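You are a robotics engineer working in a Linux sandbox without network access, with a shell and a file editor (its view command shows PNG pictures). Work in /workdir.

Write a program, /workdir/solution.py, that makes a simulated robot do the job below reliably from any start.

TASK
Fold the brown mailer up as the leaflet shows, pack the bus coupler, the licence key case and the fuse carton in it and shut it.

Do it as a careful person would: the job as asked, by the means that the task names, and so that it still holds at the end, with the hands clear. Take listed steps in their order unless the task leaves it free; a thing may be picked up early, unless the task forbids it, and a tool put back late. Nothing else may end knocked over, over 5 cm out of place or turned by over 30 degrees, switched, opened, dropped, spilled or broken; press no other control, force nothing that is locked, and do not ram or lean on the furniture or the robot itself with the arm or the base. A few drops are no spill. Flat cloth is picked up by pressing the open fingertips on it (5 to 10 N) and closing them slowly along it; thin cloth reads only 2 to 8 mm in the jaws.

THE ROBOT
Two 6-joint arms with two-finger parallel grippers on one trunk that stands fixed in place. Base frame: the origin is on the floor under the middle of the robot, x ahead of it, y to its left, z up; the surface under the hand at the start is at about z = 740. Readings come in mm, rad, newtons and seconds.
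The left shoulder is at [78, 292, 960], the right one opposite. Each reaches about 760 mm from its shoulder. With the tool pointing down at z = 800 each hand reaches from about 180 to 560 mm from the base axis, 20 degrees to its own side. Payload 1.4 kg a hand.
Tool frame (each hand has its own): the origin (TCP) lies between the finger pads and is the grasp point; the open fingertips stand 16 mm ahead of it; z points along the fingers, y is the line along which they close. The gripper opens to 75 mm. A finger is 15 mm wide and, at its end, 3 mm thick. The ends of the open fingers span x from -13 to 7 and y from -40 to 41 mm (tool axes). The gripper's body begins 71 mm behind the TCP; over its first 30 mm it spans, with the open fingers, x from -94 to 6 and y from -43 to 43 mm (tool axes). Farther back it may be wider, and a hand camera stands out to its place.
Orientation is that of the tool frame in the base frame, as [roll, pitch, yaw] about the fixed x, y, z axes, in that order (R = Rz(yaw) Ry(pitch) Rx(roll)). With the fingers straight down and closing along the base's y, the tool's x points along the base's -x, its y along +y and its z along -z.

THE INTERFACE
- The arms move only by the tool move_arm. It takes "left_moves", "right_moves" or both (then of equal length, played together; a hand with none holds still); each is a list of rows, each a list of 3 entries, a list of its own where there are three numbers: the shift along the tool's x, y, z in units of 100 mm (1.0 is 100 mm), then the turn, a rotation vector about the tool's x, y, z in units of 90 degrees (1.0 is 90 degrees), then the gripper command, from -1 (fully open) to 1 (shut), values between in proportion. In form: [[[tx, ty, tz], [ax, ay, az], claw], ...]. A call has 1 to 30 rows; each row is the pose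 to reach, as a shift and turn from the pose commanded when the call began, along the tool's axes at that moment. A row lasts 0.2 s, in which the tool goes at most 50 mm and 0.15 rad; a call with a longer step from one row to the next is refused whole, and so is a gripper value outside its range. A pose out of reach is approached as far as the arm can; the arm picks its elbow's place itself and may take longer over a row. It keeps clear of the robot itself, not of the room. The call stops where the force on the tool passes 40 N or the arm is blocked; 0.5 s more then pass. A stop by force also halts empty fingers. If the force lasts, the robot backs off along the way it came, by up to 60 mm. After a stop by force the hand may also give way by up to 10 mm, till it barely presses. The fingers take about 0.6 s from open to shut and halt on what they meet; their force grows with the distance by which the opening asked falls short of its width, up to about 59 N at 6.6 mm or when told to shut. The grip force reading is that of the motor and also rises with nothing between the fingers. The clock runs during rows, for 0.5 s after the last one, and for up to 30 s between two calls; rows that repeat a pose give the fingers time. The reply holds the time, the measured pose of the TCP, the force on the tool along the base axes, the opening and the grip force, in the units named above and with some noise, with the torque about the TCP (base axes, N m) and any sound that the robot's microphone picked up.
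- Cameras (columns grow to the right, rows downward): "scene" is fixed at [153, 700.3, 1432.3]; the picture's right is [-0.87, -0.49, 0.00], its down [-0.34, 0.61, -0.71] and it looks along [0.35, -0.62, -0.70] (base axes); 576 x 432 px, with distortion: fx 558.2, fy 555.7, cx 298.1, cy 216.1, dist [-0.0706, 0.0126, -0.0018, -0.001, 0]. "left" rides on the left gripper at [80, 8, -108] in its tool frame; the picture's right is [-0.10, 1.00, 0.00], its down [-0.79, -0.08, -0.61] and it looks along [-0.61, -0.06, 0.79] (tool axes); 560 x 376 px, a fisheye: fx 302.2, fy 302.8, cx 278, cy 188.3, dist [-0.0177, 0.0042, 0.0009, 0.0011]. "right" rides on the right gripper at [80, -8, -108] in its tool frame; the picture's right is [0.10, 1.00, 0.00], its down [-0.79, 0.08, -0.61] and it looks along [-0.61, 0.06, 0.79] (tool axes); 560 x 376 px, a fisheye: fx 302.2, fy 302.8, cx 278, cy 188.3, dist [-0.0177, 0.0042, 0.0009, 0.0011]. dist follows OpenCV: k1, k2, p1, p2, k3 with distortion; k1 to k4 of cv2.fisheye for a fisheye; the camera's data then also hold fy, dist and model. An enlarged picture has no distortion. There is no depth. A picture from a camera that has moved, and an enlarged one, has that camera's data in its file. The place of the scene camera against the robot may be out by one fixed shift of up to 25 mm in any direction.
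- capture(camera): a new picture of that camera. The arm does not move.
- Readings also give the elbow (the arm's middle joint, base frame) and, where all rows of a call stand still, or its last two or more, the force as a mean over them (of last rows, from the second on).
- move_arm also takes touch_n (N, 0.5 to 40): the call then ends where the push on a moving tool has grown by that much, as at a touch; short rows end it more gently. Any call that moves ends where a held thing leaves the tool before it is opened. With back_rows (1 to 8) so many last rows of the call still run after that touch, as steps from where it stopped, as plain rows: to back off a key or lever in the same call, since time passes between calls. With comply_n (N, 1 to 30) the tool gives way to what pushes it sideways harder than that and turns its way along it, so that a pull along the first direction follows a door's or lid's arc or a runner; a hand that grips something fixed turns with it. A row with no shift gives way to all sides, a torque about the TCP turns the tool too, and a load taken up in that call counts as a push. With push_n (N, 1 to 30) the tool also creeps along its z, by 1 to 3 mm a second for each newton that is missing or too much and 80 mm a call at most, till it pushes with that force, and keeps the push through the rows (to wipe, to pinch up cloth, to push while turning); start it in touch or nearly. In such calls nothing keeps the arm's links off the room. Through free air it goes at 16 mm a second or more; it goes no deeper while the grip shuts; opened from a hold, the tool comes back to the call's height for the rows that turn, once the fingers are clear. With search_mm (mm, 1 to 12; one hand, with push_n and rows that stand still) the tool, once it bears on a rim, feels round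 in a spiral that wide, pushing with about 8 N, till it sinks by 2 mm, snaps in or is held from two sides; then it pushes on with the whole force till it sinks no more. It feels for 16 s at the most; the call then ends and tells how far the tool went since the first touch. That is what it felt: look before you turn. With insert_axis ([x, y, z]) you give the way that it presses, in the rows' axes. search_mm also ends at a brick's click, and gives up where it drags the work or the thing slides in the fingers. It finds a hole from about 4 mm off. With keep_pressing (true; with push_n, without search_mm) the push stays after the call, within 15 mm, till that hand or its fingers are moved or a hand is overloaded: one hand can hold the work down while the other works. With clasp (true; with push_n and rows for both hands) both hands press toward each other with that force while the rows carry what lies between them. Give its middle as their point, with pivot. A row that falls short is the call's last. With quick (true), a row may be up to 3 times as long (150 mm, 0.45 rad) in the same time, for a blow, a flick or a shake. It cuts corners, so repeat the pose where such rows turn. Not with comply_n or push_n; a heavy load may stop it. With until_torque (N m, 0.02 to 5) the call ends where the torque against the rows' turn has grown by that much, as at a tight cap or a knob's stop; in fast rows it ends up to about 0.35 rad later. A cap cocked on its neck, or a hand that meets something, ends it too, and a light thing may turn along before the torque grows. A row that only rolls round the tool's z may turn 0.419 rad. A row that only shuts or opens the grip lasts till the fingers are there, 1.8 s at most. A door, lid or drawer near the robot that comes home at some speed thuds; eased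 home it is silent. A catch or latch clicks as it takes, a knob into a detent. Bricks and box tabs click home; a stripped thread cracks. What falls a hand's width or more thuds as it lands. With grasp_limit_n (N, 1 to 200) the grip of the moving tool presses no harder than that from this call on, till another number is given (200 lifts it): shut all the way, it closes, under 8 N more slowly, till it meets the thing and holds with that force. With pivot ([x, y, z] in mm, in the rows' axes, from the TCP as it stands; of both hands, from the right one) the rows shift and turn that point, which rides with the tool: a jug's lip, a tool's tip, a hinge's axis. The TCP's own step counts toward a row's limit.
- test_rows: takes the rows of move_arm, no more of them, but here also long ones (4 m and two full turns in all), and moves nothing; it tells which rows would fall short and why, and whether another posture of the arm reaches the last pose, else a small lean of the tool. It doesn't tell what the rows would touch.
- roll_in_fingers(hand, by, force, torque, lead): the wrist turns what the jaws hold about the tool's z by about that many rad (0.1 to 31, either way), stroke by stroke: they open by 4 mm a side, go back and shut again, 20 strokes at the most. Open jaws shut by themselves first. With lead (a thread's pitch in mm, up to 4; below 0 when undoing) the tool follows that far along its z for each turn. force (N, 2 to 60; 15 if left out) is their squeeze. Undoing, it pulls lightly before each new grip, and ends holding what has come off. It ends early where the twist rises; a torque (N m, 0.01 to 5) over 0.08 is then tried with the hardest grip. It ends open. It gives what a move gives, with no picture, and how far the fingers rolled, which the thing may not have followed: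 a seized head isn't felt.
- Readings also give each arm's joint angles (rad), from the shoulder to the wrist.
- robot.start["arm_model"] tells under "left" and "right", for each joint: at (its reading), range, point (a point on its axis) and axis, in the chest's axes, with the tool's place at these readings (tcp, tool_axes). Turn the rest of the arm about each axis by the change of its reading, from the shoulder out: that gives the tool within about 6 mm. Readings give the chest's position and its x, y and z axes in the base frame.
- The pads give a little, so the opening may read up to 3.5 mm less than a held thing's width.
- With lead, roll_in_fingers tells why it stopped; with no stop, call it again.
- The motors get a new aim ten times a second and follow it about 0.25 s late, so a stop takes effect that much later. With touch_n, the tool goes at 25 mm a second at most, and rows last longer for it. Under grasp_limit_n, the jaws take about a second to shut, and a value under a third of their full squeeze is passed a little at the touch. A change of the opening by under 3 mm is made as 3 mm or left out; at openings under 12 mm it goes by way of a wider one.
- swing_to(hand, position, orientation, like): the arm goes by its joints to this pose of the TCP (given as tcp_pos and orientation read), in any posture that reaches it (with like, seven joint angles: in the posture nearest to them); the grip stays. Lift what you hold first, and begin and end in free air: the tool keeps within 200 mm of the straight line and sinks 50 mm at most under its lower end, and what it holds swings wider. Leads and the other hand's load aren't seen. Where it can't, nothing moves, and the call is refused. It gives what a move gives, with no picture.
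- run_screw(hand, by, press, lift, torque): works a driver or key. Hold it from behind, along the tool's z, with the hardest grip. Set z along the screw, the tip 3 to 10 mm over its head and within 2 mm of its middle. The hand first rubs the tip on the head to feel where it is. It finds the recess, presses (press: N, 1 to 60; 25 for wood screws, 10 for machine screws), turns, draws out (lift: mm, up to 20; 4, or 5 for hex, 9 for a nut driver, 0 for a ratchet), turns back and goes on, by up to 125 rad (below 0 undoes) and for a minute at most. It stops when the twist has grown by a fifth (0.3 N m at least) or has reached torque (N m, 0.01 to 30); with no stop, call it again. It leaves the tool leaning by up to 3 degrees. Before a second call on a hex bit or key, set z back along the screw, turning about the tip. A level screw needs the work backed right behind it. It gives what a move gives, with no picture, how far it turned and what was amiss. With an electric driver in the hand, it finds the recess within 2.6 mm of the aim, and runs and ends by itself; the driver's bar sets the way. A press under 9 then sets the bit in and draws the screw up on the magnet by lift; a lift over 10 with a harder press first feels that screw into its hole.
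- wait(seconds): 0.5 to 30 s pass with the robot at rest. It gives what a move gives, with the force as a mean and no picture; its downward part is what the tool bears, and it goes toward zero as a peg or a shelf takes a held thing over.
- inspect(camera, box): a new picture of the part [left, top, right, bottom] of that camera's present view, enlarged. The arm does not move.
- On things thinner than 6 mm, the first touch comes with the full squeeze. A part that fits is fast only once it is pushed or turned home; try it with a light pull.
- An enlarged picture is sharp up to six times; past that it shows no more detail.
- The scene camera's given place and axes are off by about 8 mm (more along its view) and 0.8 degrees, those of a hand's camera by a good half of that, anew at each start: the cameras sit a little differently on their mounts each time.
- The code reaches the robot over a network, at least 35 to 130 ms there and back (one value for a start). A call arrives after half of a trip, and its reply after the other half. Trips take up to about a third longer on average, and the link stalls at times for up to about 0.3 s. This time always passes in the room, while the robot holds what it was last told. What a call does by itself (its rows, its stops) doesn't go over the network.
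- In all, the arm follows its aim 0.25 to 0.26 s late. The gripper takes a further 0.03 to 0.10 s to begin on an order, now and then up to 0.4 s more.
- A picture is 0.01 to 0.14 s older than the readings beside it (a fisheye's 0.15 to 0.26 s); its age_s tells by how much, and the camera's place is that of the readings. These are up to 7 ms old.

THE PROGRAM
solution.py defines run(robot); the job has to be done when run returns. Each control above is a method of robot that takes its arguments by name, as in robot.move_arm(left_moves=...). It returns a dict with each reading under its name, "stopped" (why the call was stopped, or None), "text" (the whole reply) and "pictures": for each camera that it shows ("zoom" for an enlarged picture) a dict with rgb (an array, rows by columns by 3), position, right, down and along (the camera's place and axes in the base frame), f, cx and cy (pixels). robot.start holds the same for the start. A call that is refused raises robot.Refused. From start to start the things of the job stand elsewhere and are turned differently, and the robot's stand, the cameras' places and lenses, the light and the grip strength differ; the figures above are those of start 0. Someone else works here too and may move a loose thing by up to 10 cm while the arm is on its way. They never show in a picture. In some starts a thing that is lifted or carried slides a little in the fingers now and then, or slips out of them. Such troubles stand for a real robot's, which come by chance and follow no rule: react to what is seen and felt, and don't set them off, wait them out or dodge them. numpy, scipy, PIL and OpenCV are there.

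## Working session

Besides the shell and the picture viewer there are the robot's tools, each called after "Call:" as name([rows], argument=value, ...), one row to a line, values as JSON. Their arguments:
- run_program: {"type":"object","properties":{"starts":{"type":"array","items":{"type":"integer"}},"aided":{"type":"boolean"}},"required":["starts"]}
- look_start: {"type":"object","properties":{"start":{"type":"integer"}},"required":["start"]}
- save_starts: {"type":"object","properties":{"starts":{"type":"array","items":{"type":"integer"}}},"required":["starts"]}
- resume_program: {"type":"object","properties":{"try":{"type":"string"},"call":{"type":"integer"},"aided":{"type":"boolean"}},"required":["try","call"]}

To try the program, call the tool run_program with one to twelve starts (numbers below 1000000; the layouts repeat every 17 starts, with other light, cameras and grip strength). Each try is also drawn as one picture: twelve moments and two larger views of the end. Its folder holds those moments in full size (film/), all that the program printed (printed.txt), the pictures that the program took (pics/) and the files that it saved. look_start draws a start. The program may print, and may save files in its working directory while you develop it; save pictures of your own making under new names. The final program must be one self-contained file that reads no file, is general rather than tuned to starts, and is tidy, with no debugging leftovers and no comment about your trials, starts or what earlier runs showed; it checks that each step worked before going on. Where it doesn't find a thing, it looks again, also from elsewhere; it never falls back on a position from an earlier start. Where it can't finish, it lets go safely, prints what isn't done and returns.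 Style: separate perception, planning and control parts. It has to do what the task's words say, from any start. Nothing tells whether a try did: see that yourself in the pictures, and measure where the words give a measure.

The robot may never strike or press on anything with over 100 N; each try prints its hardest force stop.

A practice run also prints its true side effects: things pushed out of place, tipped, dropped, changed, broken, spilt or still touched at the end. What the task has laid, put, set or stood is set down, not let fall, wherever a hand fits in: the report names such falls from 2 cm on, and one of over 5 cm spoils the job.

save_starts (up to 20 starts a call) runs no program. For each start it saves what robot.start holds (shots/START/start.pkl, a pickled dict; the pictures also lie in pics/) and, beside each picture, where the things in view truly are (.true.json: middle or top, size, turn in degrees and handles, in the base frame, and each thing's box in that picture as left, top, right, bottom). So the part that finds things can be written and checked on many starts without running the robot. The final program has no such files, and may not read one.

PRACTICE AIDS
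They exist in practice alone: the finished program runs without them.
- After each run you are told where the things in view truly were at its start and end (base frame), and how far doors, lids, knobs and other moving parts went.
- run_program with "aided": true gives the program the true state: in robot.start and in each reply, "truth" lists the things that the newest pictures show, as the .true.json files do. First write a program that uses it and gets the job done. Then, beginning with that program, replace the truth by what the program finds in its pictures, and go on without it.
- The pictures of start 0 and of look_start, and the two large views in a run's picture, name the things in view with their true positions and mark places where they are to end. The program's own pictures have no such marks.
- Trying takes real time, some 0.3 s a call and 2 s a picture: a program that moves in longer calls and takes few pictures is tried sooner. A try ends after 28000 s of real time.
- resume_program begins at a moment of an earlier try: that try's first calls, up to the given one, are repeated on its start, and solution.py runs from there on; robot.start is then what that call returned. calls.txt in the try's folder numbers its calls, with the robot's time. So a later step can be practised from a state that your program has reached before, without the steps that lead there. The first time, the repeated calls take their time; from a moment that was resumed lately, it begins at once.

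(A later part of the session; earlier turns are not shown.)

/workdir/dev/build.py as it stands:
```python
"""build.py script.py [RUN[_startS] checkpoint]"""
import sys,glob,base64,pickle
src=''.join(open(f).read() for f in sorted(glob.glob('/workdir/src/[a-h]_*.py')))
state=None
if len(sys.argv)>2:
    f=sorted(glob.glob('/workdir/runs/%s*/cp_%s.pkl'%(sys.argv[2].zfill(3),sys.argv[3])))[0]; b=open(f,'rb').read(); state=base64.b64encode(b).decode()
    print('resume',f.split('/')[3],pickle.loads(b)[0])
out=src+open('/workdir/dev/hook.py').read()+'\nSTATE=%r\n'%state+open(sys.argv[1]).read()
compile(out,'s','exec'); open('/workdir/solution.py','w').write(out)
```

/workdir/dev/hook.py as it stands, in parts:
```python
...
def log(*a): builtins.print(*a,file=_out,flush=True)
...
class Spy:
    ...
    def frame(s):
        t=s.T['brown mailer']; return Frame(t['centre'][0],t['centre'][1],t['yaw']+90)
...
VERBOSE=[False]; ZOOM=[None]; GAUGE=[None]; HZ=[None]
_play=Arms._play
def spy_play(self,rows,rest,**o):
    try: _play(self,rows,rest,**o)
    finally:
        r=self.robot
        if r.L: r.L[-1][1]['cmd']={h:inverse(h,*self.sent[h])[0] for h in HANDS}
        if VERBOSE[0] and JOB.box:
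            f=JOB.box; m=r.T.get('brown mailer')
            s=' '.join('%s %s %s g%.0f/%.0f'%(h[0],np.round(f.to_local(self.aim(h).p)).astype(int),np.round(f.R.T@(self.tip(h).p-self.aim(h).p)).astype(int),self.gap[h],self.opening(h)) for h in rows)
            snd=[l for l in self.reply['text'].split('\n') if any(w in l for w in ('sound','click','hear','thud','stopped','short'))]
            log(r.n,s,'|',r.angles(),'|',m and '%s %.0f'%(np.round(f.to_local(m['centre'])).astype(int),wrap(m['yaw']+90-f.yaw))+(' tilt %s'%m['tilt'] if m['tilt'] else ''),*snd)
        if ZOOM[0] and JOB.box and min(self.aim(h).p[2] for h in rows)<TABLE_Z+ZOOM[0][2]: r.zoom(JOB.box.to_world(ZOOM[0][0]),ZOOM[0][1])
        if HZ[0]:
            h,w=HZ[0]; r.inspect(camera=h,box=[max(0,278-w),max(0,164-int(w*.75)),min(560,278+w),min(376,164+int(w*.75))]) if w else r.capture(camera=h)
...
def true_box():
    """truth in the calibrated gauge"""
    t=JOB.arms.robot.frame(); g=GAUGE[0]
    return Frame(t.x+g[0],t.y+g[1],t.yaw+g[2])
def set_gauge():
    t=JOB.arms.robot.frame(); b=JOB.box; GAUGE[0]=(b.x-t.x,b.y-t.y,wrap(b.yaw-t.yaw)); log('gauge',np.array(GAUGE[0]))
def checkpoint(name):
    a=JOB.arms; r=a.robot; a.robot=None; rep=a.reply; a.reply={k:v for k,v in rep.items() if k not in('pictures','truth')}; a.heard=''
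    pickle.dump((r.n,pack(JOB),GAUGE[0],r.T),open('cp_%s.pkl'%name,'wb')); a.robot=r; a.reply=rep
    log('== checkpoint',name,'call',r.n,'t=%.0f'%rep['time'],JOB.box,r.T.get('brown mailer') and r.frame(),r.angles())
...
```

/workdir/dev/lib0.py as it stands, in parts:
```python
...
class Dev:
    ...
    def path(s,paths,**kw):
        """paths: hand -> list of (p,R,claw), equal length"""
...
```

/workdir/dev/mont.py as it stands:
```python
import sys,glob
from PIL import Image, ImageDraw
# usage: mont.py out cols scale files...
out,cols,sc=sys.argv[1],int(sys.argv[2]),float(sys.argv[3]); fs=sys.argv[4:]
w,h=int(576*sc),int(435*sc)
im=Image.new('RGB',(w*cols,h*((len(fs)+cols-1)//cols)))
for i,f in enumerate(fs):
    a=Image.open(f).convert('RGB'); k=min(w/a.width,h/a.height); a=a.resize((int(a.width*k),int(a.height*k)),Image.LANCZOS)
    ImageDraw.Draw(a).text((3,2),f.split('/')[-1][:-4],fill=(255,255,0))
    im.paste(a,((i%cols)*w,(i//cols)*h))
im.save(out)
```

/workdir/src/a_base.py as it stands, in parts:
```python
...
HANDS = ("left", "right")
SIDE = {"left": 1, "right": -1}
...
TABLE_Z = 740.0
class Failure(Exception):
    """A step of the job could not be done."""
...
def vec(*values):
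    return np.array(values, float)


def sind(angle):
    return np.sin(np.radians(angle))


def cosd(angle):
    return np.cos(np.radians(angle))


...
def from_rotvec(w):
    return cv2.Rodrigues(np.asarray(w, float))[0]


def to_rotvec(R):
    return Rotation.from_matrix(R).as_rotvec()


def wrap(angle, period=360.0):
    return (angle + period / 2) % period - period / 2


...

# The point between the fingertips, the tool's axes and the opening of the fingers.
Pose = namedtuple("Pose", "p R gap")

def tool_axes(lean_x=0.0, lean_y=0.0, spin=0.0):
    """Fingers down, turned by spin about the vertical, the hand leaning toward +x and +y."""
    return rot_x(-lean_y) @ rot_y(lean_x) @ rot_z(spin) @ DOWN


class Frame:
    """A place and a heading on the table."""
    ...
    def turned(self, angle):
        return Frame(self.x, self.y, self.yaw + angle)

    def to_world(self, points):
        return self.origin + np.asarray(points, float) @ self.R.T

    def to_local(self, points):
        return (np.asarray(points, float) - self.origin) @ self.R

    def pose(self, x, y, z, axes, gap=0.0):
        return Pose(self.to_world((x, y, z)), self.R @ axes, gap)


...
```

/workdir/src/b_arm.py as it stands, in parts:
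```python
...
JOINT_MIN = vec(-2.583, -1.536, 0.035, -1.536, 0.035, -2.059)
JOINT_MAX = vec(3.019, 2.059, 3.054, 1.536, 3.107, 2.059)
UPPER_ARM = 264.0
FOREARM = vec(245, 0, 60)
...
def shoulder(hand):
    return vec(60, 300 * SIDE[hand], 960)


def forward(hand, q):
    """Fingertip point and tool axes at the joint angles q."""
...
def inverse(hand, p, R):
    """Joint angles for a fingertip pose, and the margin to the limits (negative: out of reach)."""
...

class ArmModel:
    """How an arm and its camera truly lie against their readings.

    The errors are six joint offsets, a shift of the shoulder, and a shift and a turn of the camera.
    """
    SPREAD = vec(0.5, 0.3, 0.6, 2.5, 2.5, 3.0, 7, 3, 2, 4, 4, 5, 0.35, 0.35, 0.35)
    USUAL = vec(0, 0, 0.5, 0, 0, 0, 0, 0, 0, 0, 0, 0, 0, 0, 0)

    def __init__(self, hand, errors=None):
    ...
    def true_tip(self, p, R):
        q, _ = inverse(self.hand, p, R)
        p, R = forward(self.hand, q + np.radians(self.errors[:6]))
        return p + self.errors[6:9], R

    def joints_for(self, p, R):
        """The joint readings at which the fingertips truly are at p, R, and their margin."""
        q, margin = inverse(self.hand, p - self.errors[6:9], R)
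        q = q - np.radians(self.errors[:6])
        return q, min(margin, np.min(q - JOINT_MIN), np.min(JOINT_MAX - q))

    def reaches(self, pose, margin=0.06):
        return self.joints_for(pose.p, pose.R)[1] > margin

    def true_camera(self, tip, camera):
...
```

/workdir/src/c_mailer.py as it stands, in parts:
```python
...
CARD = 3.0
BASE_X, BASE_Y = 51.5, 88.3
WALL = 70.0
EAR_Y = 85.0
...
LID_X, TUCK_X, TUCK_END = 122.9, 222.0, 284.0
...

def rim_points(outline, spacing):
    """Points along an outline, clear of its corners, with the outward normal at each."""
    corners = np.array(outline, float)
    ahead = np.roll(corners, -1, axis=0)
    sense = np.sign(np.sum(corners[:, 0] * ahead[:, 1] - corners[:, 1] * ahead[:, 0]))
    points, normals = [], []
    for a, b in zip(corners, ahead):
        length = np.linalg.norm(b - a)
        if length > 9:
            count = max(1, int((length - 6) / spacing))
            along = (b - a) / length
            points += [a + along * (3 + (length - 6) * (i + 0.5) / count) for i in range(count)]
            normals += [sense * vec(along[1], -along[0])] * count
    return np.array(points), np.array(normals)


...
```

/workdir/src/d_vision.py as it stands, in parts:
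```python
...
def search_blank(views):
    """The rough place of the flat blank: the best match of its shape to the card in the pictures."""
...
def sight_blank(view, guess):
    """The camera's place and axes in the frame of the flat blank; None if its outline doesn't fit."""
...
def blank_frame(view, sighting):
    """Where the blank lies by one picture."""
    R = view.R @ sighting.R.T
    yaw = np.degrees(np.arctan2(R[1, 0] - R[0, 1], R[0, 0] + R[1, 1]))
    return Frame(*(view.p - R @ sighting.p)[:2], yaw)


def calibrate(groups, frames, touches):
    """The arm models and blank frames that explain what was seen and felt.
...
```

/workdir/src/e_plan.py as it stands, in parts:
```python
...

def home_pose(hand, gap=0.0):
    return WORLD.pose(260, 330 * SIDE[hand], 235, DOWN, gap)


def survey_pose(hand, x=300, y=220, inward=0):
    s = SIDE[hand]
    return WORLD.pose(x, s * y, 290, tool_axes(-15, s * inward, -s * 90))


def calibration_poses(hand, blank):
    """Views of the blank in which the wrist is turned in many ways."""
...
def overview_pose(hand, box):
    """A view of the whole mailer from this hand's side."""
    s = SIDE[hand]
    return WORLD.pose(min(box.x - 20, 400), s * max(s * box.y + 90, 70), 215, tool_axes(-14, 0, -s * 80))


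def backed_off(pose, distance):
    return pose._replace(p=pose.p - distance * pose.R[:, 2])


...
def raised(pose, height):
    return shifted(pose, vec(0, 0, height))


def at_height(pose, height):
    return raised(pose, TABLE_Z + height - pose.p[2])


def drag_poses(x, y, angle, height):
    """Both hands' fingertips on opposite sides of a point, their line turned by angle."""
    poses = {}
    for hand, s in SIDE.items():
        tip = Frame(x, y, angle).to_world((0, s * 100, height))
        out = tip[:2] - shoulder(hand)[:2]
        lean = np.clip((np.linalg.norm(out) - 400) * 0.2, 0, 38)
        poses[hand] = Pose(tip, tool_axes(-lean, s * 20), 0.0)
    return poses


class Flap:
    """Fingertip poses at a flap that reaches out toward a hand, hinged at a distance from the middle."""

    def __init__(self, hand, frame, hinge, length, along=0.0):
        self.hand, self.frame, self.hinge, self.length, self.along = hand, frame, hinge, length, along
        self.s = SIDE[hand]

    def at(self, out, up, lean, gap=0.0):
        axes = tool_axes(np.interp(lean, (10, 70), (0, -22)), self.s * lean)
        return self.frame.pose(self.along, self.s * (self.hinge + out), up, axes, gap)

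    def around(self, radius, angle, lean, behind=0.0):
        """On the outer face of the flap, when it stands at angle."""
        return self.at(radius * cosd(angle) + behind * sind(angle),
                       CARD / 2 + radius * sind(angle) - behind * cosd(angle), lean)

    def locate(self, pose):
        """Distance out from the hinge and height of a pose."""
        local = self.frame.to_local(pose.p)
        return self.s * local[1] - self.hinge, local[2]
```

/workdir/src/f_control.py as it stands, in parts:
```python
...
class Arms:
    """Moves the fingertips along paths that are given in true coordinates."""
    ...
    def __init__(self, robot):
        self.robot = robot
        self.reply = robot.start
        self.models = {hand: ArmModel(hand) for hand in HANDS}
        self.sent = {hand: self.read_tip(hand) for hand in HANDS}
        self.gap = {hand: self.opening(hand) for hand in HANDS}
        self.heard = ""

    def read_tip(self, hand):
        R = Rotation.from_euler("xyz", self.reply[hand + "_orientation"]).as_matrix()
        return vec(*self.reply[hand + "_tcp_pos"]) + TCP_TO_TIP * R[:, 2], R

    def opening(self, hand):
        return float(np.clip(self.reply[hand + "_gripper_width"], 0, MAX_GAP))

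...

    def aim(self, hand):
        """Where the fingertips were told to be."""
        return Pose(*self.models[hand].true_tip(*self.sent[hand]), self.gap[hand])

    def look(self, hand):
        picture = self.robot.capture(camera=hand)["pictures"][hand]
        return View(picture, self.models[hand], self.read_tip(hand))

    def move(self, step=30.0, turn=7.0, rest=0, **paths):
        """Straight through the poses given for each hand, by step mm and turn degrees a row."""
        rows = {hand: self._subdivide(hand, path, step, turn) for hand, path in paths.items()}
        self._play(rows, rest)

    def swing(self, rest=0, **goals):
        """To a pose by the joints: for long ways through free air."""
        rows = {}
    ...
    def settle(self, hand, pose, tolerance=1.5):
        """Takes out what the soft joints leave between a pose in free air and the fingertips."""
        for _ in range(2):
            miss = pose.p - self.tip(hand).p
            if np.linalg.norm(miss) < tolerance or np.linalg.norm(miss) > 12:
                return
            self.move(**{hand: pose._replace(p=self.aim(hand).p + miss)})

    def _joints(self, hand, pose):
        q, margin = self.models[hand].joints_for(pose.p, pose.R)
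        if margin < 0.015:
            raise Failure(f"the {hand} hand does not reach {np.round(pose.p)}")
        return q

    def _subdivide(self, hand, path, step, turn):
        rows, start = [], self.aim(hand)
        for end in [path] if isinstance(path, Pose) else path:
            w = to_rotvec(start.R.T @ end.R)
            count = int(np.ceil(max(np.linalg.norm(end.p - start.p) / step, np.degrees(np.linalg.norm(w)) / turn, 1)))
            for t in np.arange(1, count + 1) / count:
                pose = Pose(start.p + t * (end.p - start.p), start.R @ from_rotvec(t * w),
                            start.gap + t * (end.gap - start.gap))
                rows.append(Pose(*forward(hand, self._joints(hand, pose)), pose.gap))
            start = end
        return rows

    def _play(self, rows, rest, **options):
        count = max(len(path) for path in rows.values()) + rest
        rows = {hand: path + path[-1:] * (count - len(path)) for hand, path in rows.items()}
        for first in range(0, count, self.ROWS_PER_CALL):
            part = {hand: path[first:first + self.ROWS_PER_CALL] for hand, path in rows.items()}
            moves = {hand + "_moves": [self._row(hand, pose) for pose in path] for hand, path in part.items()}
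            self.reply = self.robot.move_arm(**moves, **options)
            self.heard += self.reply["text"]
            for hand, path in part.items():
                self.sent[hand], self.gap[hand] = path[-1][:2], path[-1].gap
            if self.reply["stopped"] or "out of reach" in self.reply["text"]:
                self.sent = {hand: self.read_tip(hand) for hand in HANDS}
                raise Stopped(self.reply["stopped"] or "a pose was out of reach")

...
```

```bash
cd /workdir/dev
python3 - <<'E'
s=open('../src/a_base.py').read()
s=s.replace('''# The point between the fingertips, the tool's axes and the opening of the fingers.
Pose = namedtuple("Pose", "p R gap")''','''# The point between the fingertips, the tool's axes, the opening, and the force (N) to exert there.
Pose = namedtuple("Pose", "p R gap force", defaults=(0.0, np.zeros(3)))''')
s=s.replace('''    def pose(self, x, y, z, axes, gap=0.0):
        return Pose(self.to_world((x, y, z)), self.R @ axes, gap)''','''    def pose(self, x, y, z, axes, gap=0.0, force=(0, 0, 0)):
        return Pose(self.to_world((x, y, z)), self.R @ axes, gap, self.R @ force)''')
open('../src/a_base.py','w').write(s)
s=open('../src/b_arm.py').read()
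s=s.replace('''UPPER_ARM = 264.0''','''JOINT_STIFFNESS = 1000 * vec(80, 80, 80, 10, 10, 10)
UPPER_ARM = 264.0''')
s=s.replace('''class ArmModel:''','''def give(hand, q):
    """How far each joint yields (rad) per newton at the fingertips."""
    tip = forward(hand, q)[0]
    levers = np.array([(forward(hand, q + 1e-4 * unit)[0] - tip) / 1e-4 for unit in np.eye(6)])
    return levers / JOINT_STIFFNESS[:, None]


class ArmModel:''')
s=s.replace('''    def joints_for(self, p, R):
        """The joint readings at which the fingertips truly are at p, R, and their margin."""
        q, margin = inverse(self.hand, p - self.errors[6:9], R)
        q = q - np.radians(self.errors[:6])
        return q, min(margin, np.min(q - JOINT_MIN), np.min(JOINT_MAX - q))

    def reaches(self, pose, margin=0.06):
        return self.joints_for(pose.p, pose.R)[1] > margin
''','''    def joints_for(self, pose):
        """The joint angles to command for a true pose and its force, and their margin."""
        q, margin = inverse(self.hand, pose.p - self.errors[6:9], pose.R)
        if pose.force.any():
            q = q + give(self.hand, q) @ pose.force
        q = q - np.radians(self.errors[:6])
        return q, min(margin, inverse(self.hand, *forward(self.hand, q))[1], *(q - JOINT_MIN), *(JOINT_MAX - q))

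    def reaches(self, pose, margin=0.06):
        return self.joints_for(pose)[1] > margin
''')
open('../src/b_arm.py','w').write(s)
s=open('../src/f_control.py').read()
s=s.replace('''        self.sent = {hand: self.read_tip(hand) for hand in HANDS}
        self.gap = {hand: self.opening(hand) for hand in HANDS}
        self.heard = ""
''','''        self.sent = {hand: self.read_tip(hand) for hand in HANDS}
        self.aims = {hand: self.tip(hand) for hand in HANDS}
        self.heard = ""

    def adopt(self, models):
        self.models = models
        self.aims = {hand: Pose(*models[hand].true_tip(*self.sent[hand]), self.aims[hand].gap) for hand in HANDS}
''')
s=s.replace('''    def aim(self, hand):
        """Where the fingertips were told to be."""
        return Pose(*self.models[hand].true_tip(*self.sent[hand]), self.gap[hand])
''','''    def push(self, hand):
        """The force that the fingertips exert, judged by how far the joints have yielded."""
        q = inverse(hand, *self.read_tip(hand))[0]
        return np.linalg.lstsq(give(hand, q), inverse(hand, *self.sent[hand])[0] - q, rcond=None)[0]
''')
s=s.replace('''        rows = {hand: self._subdivide(hand, path, step, turn) for hand, path in paths.items()}
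        self._play(rows, rest)
''','''        paths = {hand: [path] if isinstance(path, Pose) else path for hand, path in paths.items()}
        self._play({hand: self._subdivide(hand, path, step, turn) for hand, path in paths.items()}, rest)
        self.aims.update({hand: path[-1] for hand, path in paths.items()})
''')
s=s.replace('''[1:]]
        self._play(rows, rest)
''','''[1:]]
        self._play(rows, rest)
        self.aims.update(goals)
''')
s=s.replace("self.aim(hand)","self.aims[hand]").replace("joints_for(pose.p, pose.R)","joints_for(pose)")
a=s.index("        rows, start = [], "); b=s.index("    def _play")
s=s[:a]+'''        rows, start = [], self.aims[hand]
        for end in path:
            w = to_rotvec(start.R.T @ end.R)
            first, last = (forward(hand, self._joints(hand, pose)) for pose in (start, end))
            count = int(np.ceil(max(np.linalg.norm(last[0] - first[0]) / step,
                                    np.degrees(np.linalg.norm(to_rotvec(first[1].T @ last[1]))) / turn, 1)))
            for t in np.arange(1, count + 1) / count:
                pose = Pose(start.p + t * (end.p - start.p), start.R @ from_rotvec(t * w),
                            start.gap + t * (end.gap - start.gap), start.force + t * (end.force - start.force))
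                rows.append(Pose(*forward(hand, self._joints(hand, pose)), pose.gap))
            start = end
        return rows

'''+s[b:]
s=s.replace('''            for hand, path in part.items():
                self.sent[hand], self.gap[hand] = path[-1][:2], path[-1].gap
''','''            self.sent.update({hand: path[-1][:2] for hand, path in part.items()})
''')
s=s.replace('''                self.sent = {hand: self.read_tip(hand) for hand in HANDS}
                raise''','''                self.sent = {hand: self.read_tip(hand) for hand in HANDS}
                self.adopt(self.models)
                raise''')
open('../src/f_control.py','w').write(s)
s=open('../src/e_plan.py').read()
s=s.replace('''def at_height(''','''def pressing(pose, down):
    return pose._replace(force=pose.force - vec(0, 0, down))


def at_height(''')
a=s.index('def drag_poses'); b=s.index('class Flap')
s=s[:a]+'''def drag_poses(grip, height):
    """Both hands' fingertips on opposite sides of a frame's origin."""
    poses = {}
    for hand, s in SIDE.items():
        tip = grip.to_world((0, s * DRAG_RADIUS, height))
        out = tip[:2] - shoulder(hand)[:2]
        lean = np.clip((np.linalg.norm(out) - 400) * 0.2, 0, 38)
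        poses[hand] = Pose(tip, tool_axes(-lean, s * 20))
    return poses


def drag_stroke(start, end, down=4.0):
    """Paths on which the fingertips, pressing on the blank, slide it from one frame to another."""
    turn = wrap(end.yaw - start.yaw)
    steps = [drag_poses(Frame(*(start.origin + t * (end.origin - start.origin))[:2], start.yaw + t * turn), CARD)
             for t in np.linspace(0, 1, 9)]
    paths = {}
    for hand in HANDS:
        ways = np.gradient([step[hand].p for step in steps], axis=0)
        paths[hand] = [step[hand]._replace(force=down * (TABLE_FRICTION * way / np.linalg.norm(way) - vec(0, 0, 1)))
                       for step, way in zip(steps, ways)]
    return paths


'''+s[b:]
s=s.replace('''def home_pose''','''TABLE_FRICTION = 0.55
DRAG_RADIUS = 105.0


def home_pose''')
a=s.index('    def at(self'); b=s.index('    def locate')
s=s[:a]+'''    def at(self, out, up, lean, inward=0.0, upward=0.0):
        axes = tool_axes(np.interp(lean, (10, 70), (0, -22)), self.s * lean)
        return self.frame.pose(self.along, self.s * (self.hinge + out), up, axes, 0.0, (0, -self.s * inward, upward))

    def around(self, radius, angle, lean, behind=0.0, onward=0.0, endwise=0.0):
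        """On the outer face of the flap when it stands at angle, pushing it onward and toward its hinge."""
        c, s = cosd(angle), sind(angle)
        return self.at(radius * c + behind * s, CARD / 2 + radius * s - behind * c, lean,
                       onward * s + endwise * c, onward * c - endwise * s)

'''+s[b:]
open('../src/e_plan.py','w').write(s)
s=open('../src/c_mailer.py').read()
s=s.replace('''def rim_points(''','''def crease_moment(length, angle):
    """The moment (N mm) that it takes to fold a fresh crease on at angle."""
    return 1.1 * length * np.radians(min(angle, 0.4 * angle + 8))


def rim_points(''')
open('../src/c_mailer.py','w').write(s)
s=open('hook.py').read()
s=s.replace("""'%s %s %s g%.0f/%.0f'%(h[0],np.round(f.to_local(self.aim(h).p)).astype(int),np.round(f.R.T@(self.tip(h).p-self.aim(h).p)).astype(int),self.gap[h],self.opening(h))""",
"""'%s %s d%s F%s'%(h[0],np.round(f.to_local(self.tip(h).p)).astype(int),np.round(f.R.T@(self.tip(h).p-AIM(self,h,rows))).astype(int),np.round(f.R.T@self.push(h),1))+(' g%.0f/%.0f'%(rows[h][-1].gap,self.opening(h)) if self.opening(h)>1 else '')""")
s=s.replace("min(self.aim(h).p[2] for h in rows)","min(self.tip(h).p[2] for h in rows)")
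s=s.replace("def spy_play","""WANT={}
def AIM(self,h,rows): return WANT[h].p
_move,_swing=Arms.move,Arms.swing
def spy_move(self,*a,**k):
    WANT.update({h:(k[h] if isinstance(k[h],Pose) else k[h][-1]) for h in HANDS if h in k}); return _move(self,*a,**k)
def spy_swing(self,*a,**k):
    WANT.update({h:k[h] for h in HANDS if h in k}); return _swing(self,*a,**k)
Arms.move,Arms.swing=spy_move,spy_swing
def spy_play""")
open('hook.py','w').write(s)
E
cat > ../src/g_job.py <<'E'

# ======================================================================================
# The job
# ======================================================================================

class Job:
    def __init__(self, robot):
        self.arms = Arms(robot)
        self.box = None
        self.groups, self.frames, self.touches = [], [], []

    # ---- looking ---------------------------------------------------------------------

    def go_home(self, *hands):
        self.arms.swing(**{hand: home_pose(hand) for hand in hands or HANDS})

    def look_from(self, hand, pose):
        self.arms.swing(rest=2, **{hand: pose})
        return self.arms.look(hand)

    def find_blank(self):
        self.go_home()
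        self.arms.swing(rest=2, **{hand: survey_pose(hand) for hand in HANDS})
        views = [self.arms.look(hand) for hand in HANDS]
        guess = search_blank(views)
        for view in views:
            sighting = sight_blank(view, guess)
            if sighting:
                self.box = blank_frame(view, sighting)
        if self.box is None:
            raise Failure("the flat mailer was not found")
        self.go_home()

    def learn_arms(self):
        group = []
        for hand in HANDS:
            for pose in calibration_poses(hand, self.box):
                if self.arms.models[hand].reaches(pose):
                    group.append(sight_blank(self.look_from(hand, pose), self.box))
            self.go_home(hand)
        self.note_sightings(group, self.box)
        self.feel_blank()

    def note_sightings(self, group, frame):
        self.groups.append([sighting for sighting in group if sighting])
        self.frames.append(frame)
        self.recalibrate()

    def recalibrate(self):
        models, self.frames = calibrate(self.groups, self.frames, self.touches)
        self.arms.adopt(models)
        self.box = self.frames[-1]

    def feel_blank(self):
        """Both hands come down on the blank, which tells the true height of the fingertips."""
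        grip = Frame(self.box.x, self.box.y, np.clip(wrap(self.box.yaw, 90), -30, 30))
        self.arms.swing(**drag_poses(grip, 90))
        self.arms.move(**drag_poses(grip, 20))
        for height in range(CARD_TOP, -16, -5):
            self.arms.move(step=8, **{hand: pressing(pose, 4) for hand, pose in drag_poses(grip, height).items()})
            if all(self.arms.push(hand)[2] < -3.5 for hand in HANDS):
                break
        self.touches = [(hand, self.arms.read_tip(hand), TABLE_Z + CARD) for hand in HANDS]
        self.lift_off(*HANDS)
        self.recalibrate()

    def look_at_blank(self, guess):
        group = []
        for hand in HANDS:
            view = self.look_from(hand, overview_pose(hand, guess))
            group.append(sight_blank(view, guess) or sight_blank(view, search_blank([view])))
            self.go_home(hand)
            if group[-1]:
                guess = blank_frame(view, group[-1])
        self.note_sightings(group, guess)

    # ---- sliding the blank -----------------------------------------------------------

    def slide_blank(self, goal):
        for _ in range(8):
            turn, shift = wrap(goal.yaw - self.box.yaw), (goal.origin - self.box.origin)[:2]
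            if abs(turn) < 7 and np.linalg.norm(shift) < 20:
                return
            self.look_at_blank(self.drag(np.clip(turn, -60, 60), shift))
        raise Failure("the blank could not be turned")

    def drag(self, turn, shift):
        arms, box = self.arms, self.box
        extra = 3 * np.sign(turn)
        start, end = Frame(box.x, box.y, -turn / 2), Frame(box.x + shift[0], box.y + shift[1], turn / 2 + extra)
        arms.swing(**drag_poses(start, 90))
        arms.move(step=15, **{hand: [raised(pose, 10), pressing(pose, 4)] for hand, pose in drag_poses(start, CARD).items()})
        arms.move(step=9, **drag_stroke(start, end))
        self.lift_off(*HANDS)
        self.go_home()
        return Frame(end.x, end.y, box.yaw + turn)

    # ---- holding and lifting ---------------------------------------------------------

    def press(self, hand, pose, down=12):
        self.arms.swing(**{hand: backed_off(raised(pose, 40), 130)})
        self.arms.move(**{hand: [backed_off(raised(pose, 12), 30), raised(pose, 12)]})
        self.arms.move(step=10, **{hand: [pose, pressing(pose, down)]})

    def lift_off(self, *hands):
        tips = {hand: self.arms.tip(hand) for hand in hands}
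        self.arms.move(step=15, **{hand: [tip, raised(tip, 10)] for hand, tip in tips.items()})
        self.arms.move(**{hand: [backed_off(raised(tip, 10), 30), backed_off(raised(tip, 40), 100)]
                          for hand, tip in tips.items()})

    def scoop(self, flap, height, load):
        """Drags the edge of a flat flap up by friction and rolls the fingertips under it."""
        arms, hand, end = self.arms, flap.hand, flap.length
        arms.swing(**{hand: flap.at(end + 14, 100, 5)})
        arms.move(**{hand: flap.at(end + 12, 12, 5)})
        arms.move(step=8, **{hand: flap.at(end + 12, -2, 5, upward=-5)})
        table = flap.locate(arms.tip(hand))[1]
        arms.move(step=6, **{hand: [flap.at(end + 12, table, 5), flap.at(end + 2, table, 5, 3),
                                    flap.at(end + 2, table, 5, 3, -6)]})
        edge = flap.locate(arms.tip(hand))[0]
        lift = [(0, 5, 3), (4, 5, 3), (10, 5, 3), (18, 5, 2.5), (0.8 * height, 52, 1.5), (height, 72, 1.5)]
        arms.move(step=12, **{hand: [raised(flap.around(edge, np.degrees(np.arcsin(up / end)), lean, 1.5, load, push), table)
                                     for up, lean, push in lift]})

    def push_over(self, flap, approach, angle):
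        """With the fingertips under a flap, takes it round to angle and lets it back gently."""
        def on_flap(a, radius=52, share=1.0):
            lean = np.interp(a, (55, 90, 140), (72, 45, 22))
            return flap.around(radius, a, lean, 4, share * crease_moment(flap.width, a) / radius)

        self.arms.move(step=10, **{flap.hand: [on_flap(a, radius) for radius, a in approach]})
        self.arms.move(step=10, **{flap.hand: [on_flap(a) for a in range(55, 120, 8)]})
        self.arms.move(step=8, **{flap.hand: [on_flap(a) for a in range(120, angle + 1, 5)]})
        self.arms.move(step=10, **{flap.hand: [on_flap(a, share=max(a - 80, 0) / 65) for a in range(angle, 65, -8)]})
        self.arms.move(**{flap.hand: [flap.at(70, 60, 50), flap.at(130, 130, 30)]})

    # ---- the leaflet's steps ---------------------------------------------------------

    def turn_sideways(self):
        self.slide_blank(Frame(np.clip(self.box.x, 360, 440), 0, 90))

    def raise_back(self):
        work = self.box.turned(-90)
        self.press("right", work.pose(0, -28, CARD, tool_axes(0, -50)))
        chain = Flap("left", work, BASE_X, TUCK_END - BASE_X, 2 * EAR_Y)
        self.scoop(chain, 60, 0.3)
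        self.push_over(chain, [(170, 26), (135, 40), (90, 48)], 145)
        self.go_home("left")
        self.lift_off("right")
        self.go_home("right")

    def raise_front(self):
        work = self.box.turned(-90)
        self.press("left", work.pose(-55, 22, CARD, tool_axes(-36, 0)))
        wall = Flap("right", work, BASE_X, WALL, 2 * EAR_Y, along=-25)
        self.scoop(wall, 42, 0.9)
        self.push_over(wall, [(52, 48)], 145)
        self.go_home("right")
        self.lift_off("left")
        self.go_home("left")
E
python3 - <<'E'
s=open('/workdir/src/e_plan.py').read()
s=s.replace("""hinge, length, along=0.0):
        self.hand, self.frame, self.hinge, self.length, self.along = hand, frame, hinge, length, along
        self.s = SIDE[hand]""","""hinge, length, width, along=0.0):
        self.hand, self.s, self.frame = hand, SIDE[hand], frame
        self.hinge, self.length, self.width, self.along = hinge, length, width, along""")
open('/workdir/src/e_plan.py','w').write(s)
s=open('/workdir/src/g_job.py').read()
s=s.replace("for height in range(CARD_TOP, -16, -5):","for height in (2, -3, -8, -13):")
open('/workdir/src/g_job.py','w').write(s)
E
cat > s1.py <<'E'
def script(job,spy):
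    job.find_blank(); log(job.box,spy.frame())
    job.learn_arms(); log(job.box,[len(g) for g in job.groups],[job.arms.models[h].true_tip(*t)[0][2] for h,t,z in job.touches]); checkpoint('cal')
    VERBOSE[0]=True
    job.turn_sideways(); set_gauge(); log([len(g) for g in job.groups]); 
    checkpoint('side')
    ZOOM[0]=((60,0,80),200,100)
    job.raise_back(); checkpoint('back'); job.box=true_box()
    job.raise_front(); checkpoint('front')
E
python3 build.py s1.py
```

```text
(no output)
```

Call:
run_program(starts=[4], aided=true)

```text
start 4: the program ran to its end; ended at 218 s after 121 calls; force stops 0; side effects: none; picture: runs/030_start4/film.png
truly, at the start (base frame, mm): brown mailer middle [416.0, 20.0, 741.0], turned -101.0 degrees; bus coupler middle [386.0, -275.0, 748.0], turned 7.0 degrees; brown mailer inside top [420.0, 19.0, 743.0], turned -101.0 degrees; licence key case middle [608.0, -228.0, 748.0], turned -155.0 degrees; fuse carton middle [596.0, 397.0, 748.0], turned 22.0 degrees; brown mailer right front ear middle [311.0, -70.0, 741.0], turned to -0.0 degrees (shut 90.0, open 0.0); brown mailer right wall top middle [385.0, -140.0, 741.0], turned to -0.0 degrees (shut 90.0, open 0.0); brown mailer right inner wall middle [378.0, -177.0, 741.0], turned to -0.0 degrees (shut 90.0, open 0.0); brown mailer right outer wall middle [392.0, -102.0, 741.0], turned to -0.0 degrees (shut 90.0, open 0.0); brown mailer left front ear middle [353.0, 142.0, 741.0], turned to -0.0 degrees (shut 90.0, open 0.0); brown mailer front wall middle [331.0, 36.0, 741.0], turned to 0.0 degrees (shut 90.0, open 0.0); brown mailer right back ear middle [479.0, -102.0, 741.0], turned to 0.0 degrees (shut 90.0, open 0.0); brown mailer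 left outer wall middle [440.0, 141.0, 741.0], turned to -0.0 degrees (shut 90.0, open 0.0); brown mailer left wall top middle [447.0, 180.0, 741.0], turned to -0.0 degrees (shut 90.0, open 0.0); brown mailer back wall middle [502.0, 3.0, 741.0], turned to -0.0 degrees (shut 90.0, open 0.0); brown mailer left inner wall middle [454.0, 217.0, 741.0], turned to -0.0 degrees (shut 90.0, open 0.0)
truly, at the end (base frame, mm): brown mailer middle [406.0, 0.0, 742.0], turned -5.0 degrees; bus coupler middle [386.0, -275.0, 748.0], turned 7.0 degrees; brown mailer inside top [406.0, 4.0, 743.0], turned -5.0 degrees; licence key case middle [608.0, -228.0, 748.0], turned -155.0 degrees; fuse carton middle [596.0, 397.0, 748.0], turned 22.0 degrees; brown mailer left outer wall middle [282.0, 11.0, 742.0], turned to 0.0 degrees (shut 90.0, open 0.0); brown mailer left back ear middle [306.0, 95.0, 742.0], turned to 0.1 degrees (shut 90.0, open 0.0); brown mailer left wall top middle [244.0, 15.0, 742.0], turned to 0.0 degrees (shut 90.0, open 0.0); brown mailer left front ear middle [291.0, -75.0, 742.0], turned to 0.1 degrees (shut 90.0, open 0.0); brown mailer left inner wall middle [206.0, 18.0, 742.0], turned to -0.0 degrees (shut 90.0, open 0.0); brown mailer back wall middle [413.0, 87.0, 742.0], turned to -0.0 degrees (shut 90.0, open 0.0); brown mailer front wall middle [398.0, -86.0, 742.0], turned to 0.1 degrees (shut 90.0, open 0.0); brown mailer left lid wing middle [318.0, 180.0, 742.0], turned to 0.3 degrees (shut 90.0, open 0.0); brown mailer lid middle [421.0, 172.0, 741.0], turned to -0.0 degrees (shut 90.0, open 0.0); brown mailer right back ear middle [521.0, 76.0, 742.0], turned to 0.1 degrees (shut 90.0, open 0.0); brown mailer right outer wall middle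 [529.0, -11.0, 742.0], turned to 0.0 degrees (shut 90.0, open 0.0)
truly, parts that move: brown mailer right front ear turns from 90 (shut) to 0 (open) degrees: -0 at the start, -0 to 0.1 on the way, 0 at the end; brown mailer right wall top turns from 90 (shut) to 0 (open) degrees: -0 at the start, -0 to 0.1 on the way, 0 at the end; brown mailer right inner wall turns from 90 (shut) to 0 (open) degrees: -0 at the start, -0 to -0 on the way, -0 at the end; brown mailer right outer wall turns from 90 (shut) to 0 (open) degrees: -0 at the start, -0 to -0 on the way, 0 at the end; brown mailer left front ear turns from 90 (shut) to 0 (open) degrees: -0 at the start, -0 to 0.1 on the way, 0.1 at the end; brown mailer front wall turns from 90 (shut) to 0 (open) degrees: 0 at the start, 0 to 0.1 on the way, 0.1 at the end; brown mailer right back ear turns from 90 (shut) to 0 (open) degrees: 0 at the start, 0 to 0.1 on the way, 0.1 at the end; brown mailer left outer wall turns from 90 (shut) to 0 (open) degrees: -0 at the start, -0 to -0 on the way, 0 at the end
```

```bash
cd /workdir; grep -v ' 23[3-7]\] d' runs/030_*/out.txt; python3 dev/mont.py tmp/m.png 5 0.56 runs/030_*/pics/*zoom.png
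```

```text
(413.4, 33.2, -11.3 deg) (416.0, 20.0, -11.0 deg)
(411.8, 18.5, -11.5 deg) [14] [np.float64(742.0353121138909), np.float64(742.188892505613)]
== checkpoint cal call 40 t=62 (411.8, 18.5, -11.5 deg) (416.0, 20.0, -11.0 deg) 
41 l [ 36 102  94] d[3 2 4] F[ 0.7 -0.9 -1.9] r [-32 -99  92] d[1 0 2] F[-0.1  0.7 -1.2] |  | [4 2 1] 0
42 l [ 31 102   2] d[-3  2 -1] F[ 0.5 -0.8 -4.2] r [ -33 -104    2] d[ 0 -5 -1] F[-0.2  1.5 -4.6] |  | [4 2 1] 0
43 l [-71  58   3] d[-1  1  0] F[-1.  -2.2 -4.6] r [ 81 -96   4] d[ 4 -3  1] F[ 1.3  2.  -4.4] |  | [  2 -15   1] 42
44 l [-73  59  11] d[-1  1 -2] F[0.1 0.3 0.7] r [ 80 -98  12] d[-2 -2 -3] F[-0.1 -0.5  0.8] |  | [  2 -15   1] 42
45 l [-78  93 135] d[-1  1 -1] F[ 0.3 -0.3  0.3] r [  63 -136  134] d[-2 -3 -2] F[0.1 0.  0.2] |  | [  2 -15   1] 42
47 l [-36  65 217] d[-2 -1  2] F[ 0.6  0.5 -1.1] |  | [  2 -15   1] 42
50 r [  -5 -110  217] d[-3 -1  2] F[ 0.6  0.  -1. ] |  | [  2 -15   1] 42
53 l [94 53 90] d[2 2 0] F[-0.3 -0.7 -0.5] r [-90 -53  90] d[ 1 -2  0] F[-0.1  0.5 -0.3] |  | [ 3 -1  1] 0
54 l [90 55  2] d[-1  4 -1] F[-0.3 -0.9 -4.2] r [-96 -53   2] d[-4 -2 -1] F[ 0.7  0.9 -4.2] |  | [ 3 -1  1] 0
55 l [ -2 103   3] d[-1  2  0] F[-2.1 -0.2 -4.1] r [   8 -113    4] d[ 3 -4  1] F[ 2.2  0.5 -4.3] |  | [-3 -3  1] 39
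56 l [ -2 105  11] d[ 0  2 -2] F[ 0.3 -0.1  0.3] r [   5 -113   10] d[-3  0 -5] F[-0.3 -0.6  1.2] |  | [-3 -3  1] 39
57 l [ 16 135 134] d[-1  3 -2] F[ 0.1 -0.2  0.7] r [ -30 -130  132] d[-1  0 -4] F[-0.4 -0.4  1.3] |  | [-3 -3  1] 39
59 l [ 31  85 217] d[0 2 2] F[ 0.5  0.1 -0.9] |  | [-3 -3  1] 39
62 r [-68 -69 213] d[ 2  0 -2] F[-0.4  0.1  1. ] |  | [-3 -3  1] 39
65 l [102  17  92] d[-1 -2  2] F[-0.3 -0.2 -0.5] r [-105  -19   90] d[-2  0  0] F[ 0.4  0.3 -0. ] |  | [ 3 -3  1] 1
66 l [105  21   2] d[ 2  3 -1] F[-0.7 -0.3 -3.9] r [-108  -17    2] d[-5  2 -1] F[ 1.   0.4 -3.9] |  | [ 3 -3  2] 1
67 l [95 53  2] d[ 2  2 -1] F[-1.5  1.5 -4.2] r [-82 -67   3] d[-1 -2  0] F[ 1.9 -1.8 -4. ] |  | [ 5 -1  1] 12
68 l [96 54  9] d[ 1  0 -3] F[0.5 0.2 1.3] r [-82 -65  10] d[ 0  3 -3] F[-0.7 -0.3  1.3] |  | [ 5 -1  2] 12
69 l [126  66 135] d[-1  2 -1] F[ 0.2 -0.   0.8] r [-116  -70  131] d[-1  1 -5] F[-1.  -0.1  2.1] |  | [ 5 -1  2] 12
71 l [ 84  45 216] d[1 2 1] F[ 0.2  0.1 -0.2] |  | [ 5 -1  2] 12
74 r [-91  -8 215] d[-3  3  0] F[-0.  -0.2 -0.2] |  | [ 5 -1  2] 12
77 l [107   8  93] d[ 3 -1  3] F[-1.  -0.3 -1.7] r [-107   -7   92] d[-2  2  2] F[ 0.8  0.2 -0.8] |  | [ 2 -4  2] 0
78 l [108  11   2] d[ 4  2 -1] F[-1.2 -0.3 -4.1] r [-110   -8    2] d[-5  1 -1] F[ 1.3  0.2 -4.3] |  | [ 2 -4  2] 0
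79 l [104  22   2] d[ 2  1 -1] F[-1.6  1.6 -4.4] r [-103  -40    2] d[-4  2 -1] F[ 1.8 -2.4 -4.5] |  | [ 1 -5  2] 4
80 l [106  23  10] d[ 2  1 -3] F[ 0.2 -0.2  0.7] r [-103  -37    9] d[ 0  2 -4] F[-0.6 -0.5  1.4] |  | [ 1 -5  2] 4
81 l [136  28 135] d[-2  1 -2] F[ 0.3 -0.2  1.1] r [-135  -38  134] d[ 1  2 -3] F[-0.5 -0.2  1.3] |  | [ 1 -5  2] 4
83 l [ 85  23 216] d[-2 -1  1] F[ 0.2 -0.5 -0.7] |  | [ 1 -5  2] 4
86 r [-90   5 215] d[2 1 0] F[ 0.  -0.4 -0.4] |  | [ 1 -5  2] 4
gauge [-3.9 -0.4 -0.6]
[14, 2, 2, 2, 2]
== checkpoint side call 88 t=171 (402.1, -0.4, 84.4 deg) (406.0, 0.0, 85.0 deg) 
89 r [-128    0  128] d[0 0 1] F[0.3 0.4 0. ] |  | [ 1 -4  2] 1
90 r [-26   0  17] d[2 0 2] F[-0.  -0.1  0.1] |  | [ 1 -4  2] 1
93 r [-29   0   1] d[-1  0 -2] F[  0.8  -0.5 -11.3] |  | [ 1 -4  1] 1
95 l [300   3  99] d[ 2  3 -1] F[-0.1  0.3  1. ] |  | [ 1 -4  1] 1
97 l [297   0  13] d[1 0 1] F[-0.2  0.3 -0.3] |  | [ 1 -4  1] 1
99 l [296   2  -2] d[0 2 0] F[-0.3 -0.  -4.9] |  | [ 1 -4  1] 1
101 l [287   0  -2] d[1 0 0] F[-2.9 -0.1 -6.2] |  | [ 1 -4  1] 1
103 l [274   2  59] d[-6  2  0] F[0.7 0.9 0.7] |  | [ 1 -4  1] 1
105 l [113  -1  72] d[-2 -1  6] F[ 0.2  0.6 -0.5] |  | [ 1 -4  1] 1
107 l [21  3 51] d[-9  3  2] F[-0.8 -0.1 -0.9] |  | [ 1 -4  1] 1
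109 l [ 8  4 30] d[-3  4 -5] F[-0.4  0.1 -1.1] |  | [ 1 -4  1] 1
111 l [69 -1 51] d[-1 -1  1] F[0.6 0.4 0.7] |  | [ 1 -4  1] 1
113 l [181   2 127] d[ 0  2 -3] F[0.9 0.2 1.3] |  | [ 1 -4  1] 1
115 r [-30   3  10] d[-1  2 -1] F[ 0.1 -0.4 -0.5] |  | [ 1 -4  2] 1
117 r [-107    3  102] d[-2  3 -4] F[-0.3 -0.1  0.4] |  | [ 1 -4  2] 1
== checkpoint back call 118 t=213 (402.1, -0.4, 84.4 deg) (406.0, 0.0, 85.0 deg) 
119 l [ 20 129 151] d[-2 -3  3] F[-0.2 -0.8 -1.1] |  | [ 1 -4  2] 1
120 l [21 86 66] d[-1 31 51] F[0. 0. 0.] |  | [ 1 -4  2] 1 left hand out of reach, approached as far as the arm can: row 4 (row 4: the arm would meet the robot's body; short by 4.0 mm and 0.0 rad)
, raised(pose, 12)]})
    ~~~~~~~~~~~~~~^^^^^^^^^^^^^^^^^^^^^^^^^^^^^^^^^^^^^^^^^^^^^^^^^^^^^^^^^^^^^^^^
  File "solution.py", line 901, in spy_move
    WANT.update({h:(k[h] if isinstance(k[h],Pose) else k[h][-1]) for h in HANDS if h in k}); return _move(self,*a,**k)
                                                                                                    ~~~~~^^^^^^^^^^^^^
  File "solution.py", line 641, in move
    self._play({hand: self._subdivide(hand, path, step, turn) for hand, path in paths.items()}, rest)
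    ~~~~~~~~~~^^^^^^^^^^^^^^^^^^^^^^^^^^^^^^^^^^^^^^^^^^^^^^^^^^^^^^^^^^^^^^^^^^^^^^^^^^^^^^^^^^^^^^^
  File "solution.py", line 906, in spy_play
    try: _play(self,rows,rest,**o)
         ~~~~~^^^^^^^^^^^^^^^^^^^^
  File "solution.py", line 697, in _play
    raise Stopped(self.reply["stopped"] or "a pose was out of reach")
<run_path>.Stopped: a pose was out of reach
```

```bash
cd /workdir/dev; cat > s3.py <<'E'
def script(job,spy):
    arms=job.arms
    work = job.box.turned(-90)
    job.press("right", work.pose(0, -28, CARD, tool_axes(0, -50)))
    flap = Flap("left", work, BASE_X, TUCK_END - BASE_X,170); hand='left'; end=flap.length
    arms.swing(**{hand: flap.at(flap.length + 14, 60, 5)})
    for lx in (0,1):
        def fix(p,lean): return p._replace(R=work.R@tool_axes(-15*lx,lean)) if lean<60 else p
        arms.move(**{hand: fix(flap.at(end + 12, 12, 5),5)})
        arms.move(step=8, **{hand: fix(flap.at(end + 12, -2, 5, upward=-5),5)})
        table = flap.locate(arms.tip(hand))[1]
        VERBOSE[0]=True; HZ[0]=('left',24)
        arms.move(step=6, **{hand: [fix(p,5) for p in [flap.at(end + 12, table, 5), flap.at(end + 2, table, 5, 3),flap.at(end + 2, table, 5, 3, -6)]]})
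        edge = flap.locate(arms.tip(hand))[0]
        for up,lean,push in [(10,5,3),(25,5,2.5),(35,20,2),(42,35,2),(48,45,2),(52,55,2),(56,65,2)]:
            arms.move(step=6,rest=1, **{hand: fix(raised(flap.around(edge, np.degrees(np.arcsin(up / end)), lean, 1.5, .3, push), table),lean)})
        VERBOSE[0]=False; HZ[0]=None
        arms.move(**{hand:flap.at(end+25,50,50)})
E
python3 build.py s3.py 30 side
```

```text
resume 030_start4 88
```

Call:
resume_program(try="030_start4", call=88, aided=true)

```text
start 4: the program ran to its end; ended at 216 s after 42 calls; force stops 0; side effects: parcel box is still touched; picture: runs/031_start4/film.png
truly, at the start (base frame, mm): brown mailer middle [416.0, 20.0, 741.0], turned -101.0 degrees; bus coupler middle [386.0, -275.0, 748.0], turned 7.0 degrees; brown mailer inside top [420.0, 19.0, 743.0], turned -101.0 degrees; licence key case middle [608.0, -228.0, 748.0], turned -155.0 degrees; fuse carton middle [596.0, 397.0, 748.0], turned 22.0 degrees; brown mailer right front ear middle [311.0, -70.0, 741.0], turned to -0.0 degrees (shut 90.0, open 0.0); brown mailer right wall top middle [385.0, -140.0, 741.0], turned to -0.0 degrees (shut 90.0, open 0.0); brown mailer right inner wall middle [378.0, -177.0, 741.0], turned to -0.0 degrees (shut 90.0, open 0.0); brown mailer right outer wall middle [392.0, -102.0, 741.0], turned to -0.0 degrees (shut 90.0, open 0.0); brown mailer left front ear middle [353.0, 142.0, 741.0], turned to -0.0 degrees (shut 90.0, open 0.0); brown mailer front wall middle [331.0, 36.0, 741.0], turned to 0.0 degrees (shut 90.0, open 0.0); brown mailer right back ear middle [479.0, -102.0, 741.0], turned to 0.0 degrees (shut 90.0, open 0.0); brown mailer left outer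 wall middle [440.0, 141.0, 741.0], turned to -0.0 degrees (shut 90.0, open 0.0); brown mailer left wall top middle [447.0, 180.0, 741.0], turned to -0.0 degrees (shut 90.0, open 0.0); brown mailer back wall middle [502.0, 3.0, 741.0], turned to -0.0 degrees (shut 90.0, open 0.0); brown mailer left inner wall middle [454.0, 217.0, 741.0], turned to -0.0 degrees (shut 90.0, open 0.0)
truly, at the end (base frame, mm): brown mailer middle [406.0, 0.0, 741.0], turned -5.0 degrees; bus coupler middle [386.0, -275.0, 748.0], turned 7.0 degrees; brown mailer inside top [406.0, 4.0, 743.0], turned -5.0 degrees; licence key case middle [608.0, -228.0, 748.0], turned -155.0 degrees; fuse carton middle [596.0, 397.0, 748.0], turned 22.0 degrees; brown mailer front wall middle [398.0, -86.0, 742.0], turned to 0.0 degrees (shut 90.0, open 0.0); brown mailer tuck flap middle [429.0, 253.0, 742.0], turned to 0.7 degrees (shut 90.0, open 0.0); brown mailer right front ear middle [505.0, -95.0, 742.0], turned to 0.0 degrees (shut 90.0, open 0.0); brown mailer left front ear middle [291.0, -76.0, 742.0], turned to 0.1 degrees (shut 90.0, open 0.0); brown mailer back wall middle [414.0, 87.0, 742.0], turned to 0.1 degrees (shut 90.0, open 0.0); brown mailer right outer wall middle [529.0, -11.0, 741.0], turned to 0.0 degrees (shut 90.0, open 0.0); brown mailer left outer wall middle [282.0, 11.0, 742.0], turned to 0.0 degrees (shut 90.0, open 0.0); brown mailer lid middle [421.0, 172.0, 742.0], turned to -0.2 degrees (shut 90.0, open 0.0); brown mailer right back ear middle [521.0, 75.0, 742.0], turned to 0.1 degrees (shut 90.0, open 0.0); brown mailer right wall top middle [568.0, -15.0, 742.0], turned to 0.0 degrees (shut 90.0, open 0.0); brown mailer left back ear middle [306.0, 95.0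, 742.0], turned to 0.1 degrees (shut 90.0, open 0.0)
truly, parts that move: brown mailer right front ear turns from 90 (shut) to 0 (open) degrees: -0 at the start, -0 to 0.1 on the way, 0 at the end; brown mailer right wall top turns from 90 (shut) to 0 (open) degrees: -0 at the start, -0 to 0.1 on the way, 0 at the end; brown mailer right inner wall turns from 90 (shut) to 0 (open) degrees: -0 at the start, -0 to -0 on the way, -0 at the end; brown mailer right outer wall turns from 90 (shut) to 0 (open) degrees: -0 at the start, -0 to -0 on the way, 0 at the end; brown mailer left front ear turns from 90 (shut) to 0 (open) degrees: -0 at the start, -0 to 0.1 on the way, 0.1 at the end; brown mailer front wall turns from 90 (shut) to 0 (open) degrees: 0 at the start, 0 to 0 on the way, 0 at the end; brown mailer right back ear turns from 90 (shut) to 0 (open) degrees: 0 at the start, 0 to 0.1 on the way, 0.1 at the end; brown mailer left outer wall turns from 90 (shut) to 0 (open) degrees: -0 at the start, -0 to -0 on the way, 0 at the end
```

```bash
cd /workdir; cat runs/031_*/out.txt; python3 dev/mont.py tmp/m.png 4 0.6 runs/031_*/pics/*zoom.png
```

```text
95 l [287   0  -2] d[1 0 0] F[-3.2 -0.1 -6. ] |  | [ 1 -4  1] 1
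97 l [286   1   6] d[ 0  1 -2] F[-2.8 -0.1  1.1] |  | [ 1 -4  1] 1
99 l [286   1  20] d[ 0  1 -3] F[-2.3 -0.1  1.5] | B=3 L=3 | [ 1 -4  1] 1
101 l [277   0  37] d[-8  0  3] F[-0.6  0.1 -0.5] |  | [ 1 -4  1] 1
103 l [274   2  46] d[-9  2  5] F[-0.5 -0.1 -0.5] |  | [ 1 -4  1] 1
105 l [274   0  52] d[-8  0  4] F[-0.3  0.3 -0.1] |  | [ 1 -4  1] 1
107 l [274   0  55] d[-7  0  4] F[-0.2  0.1 -0.1] |  | [ 1 -4  1] 1
109 l [273   3  54] d[-7  3 -1] F[0.9 0.5 0.6] |  | [ 1 -4  1] 1
114 l [287   5   0] d[1 5 0] F[-3.3 -0.9 -7.2] |  | [ 1 -4  1] 1
116 l [287   4   7] d[ 0  4 -3] F[-3.1 -0.4  1.1] |  | [ 1 -4  1] 1
118 l [286   4  21] d[ 0  4 -4] F[-2.8  0.   1.8] | B=3 L=3 | [ 1 -4  1] 1
120 l [284   4  34] d[-1  4 -1] F[-2.3 -0.5 -0.1] | B=5 L=5 | [ 1 -4  1] 1
122 l [282   4  41] d[-1  4  0] F[-2.3 -0.4  0.1] | B=6 L=6 T=2 | [ 1 -4  1] 1
124 l [281   4  46] d[-1  4 -2] F[-2.  -0.4  0.6] | B=7 L=6 T=2 | [ 1 -4  1] 1
126 l [279   4  50] d[-2  4 -2] F[-1.8 -0.2  0.9] | B=8 L=7 T=2 | [ 1 -4  1] 1
128 l [278   3  55] d[-2  3 -1] F[-1.4  0.1  0.7] | B=8 L=7 T=3 | [ 1 -4  1] 1
```

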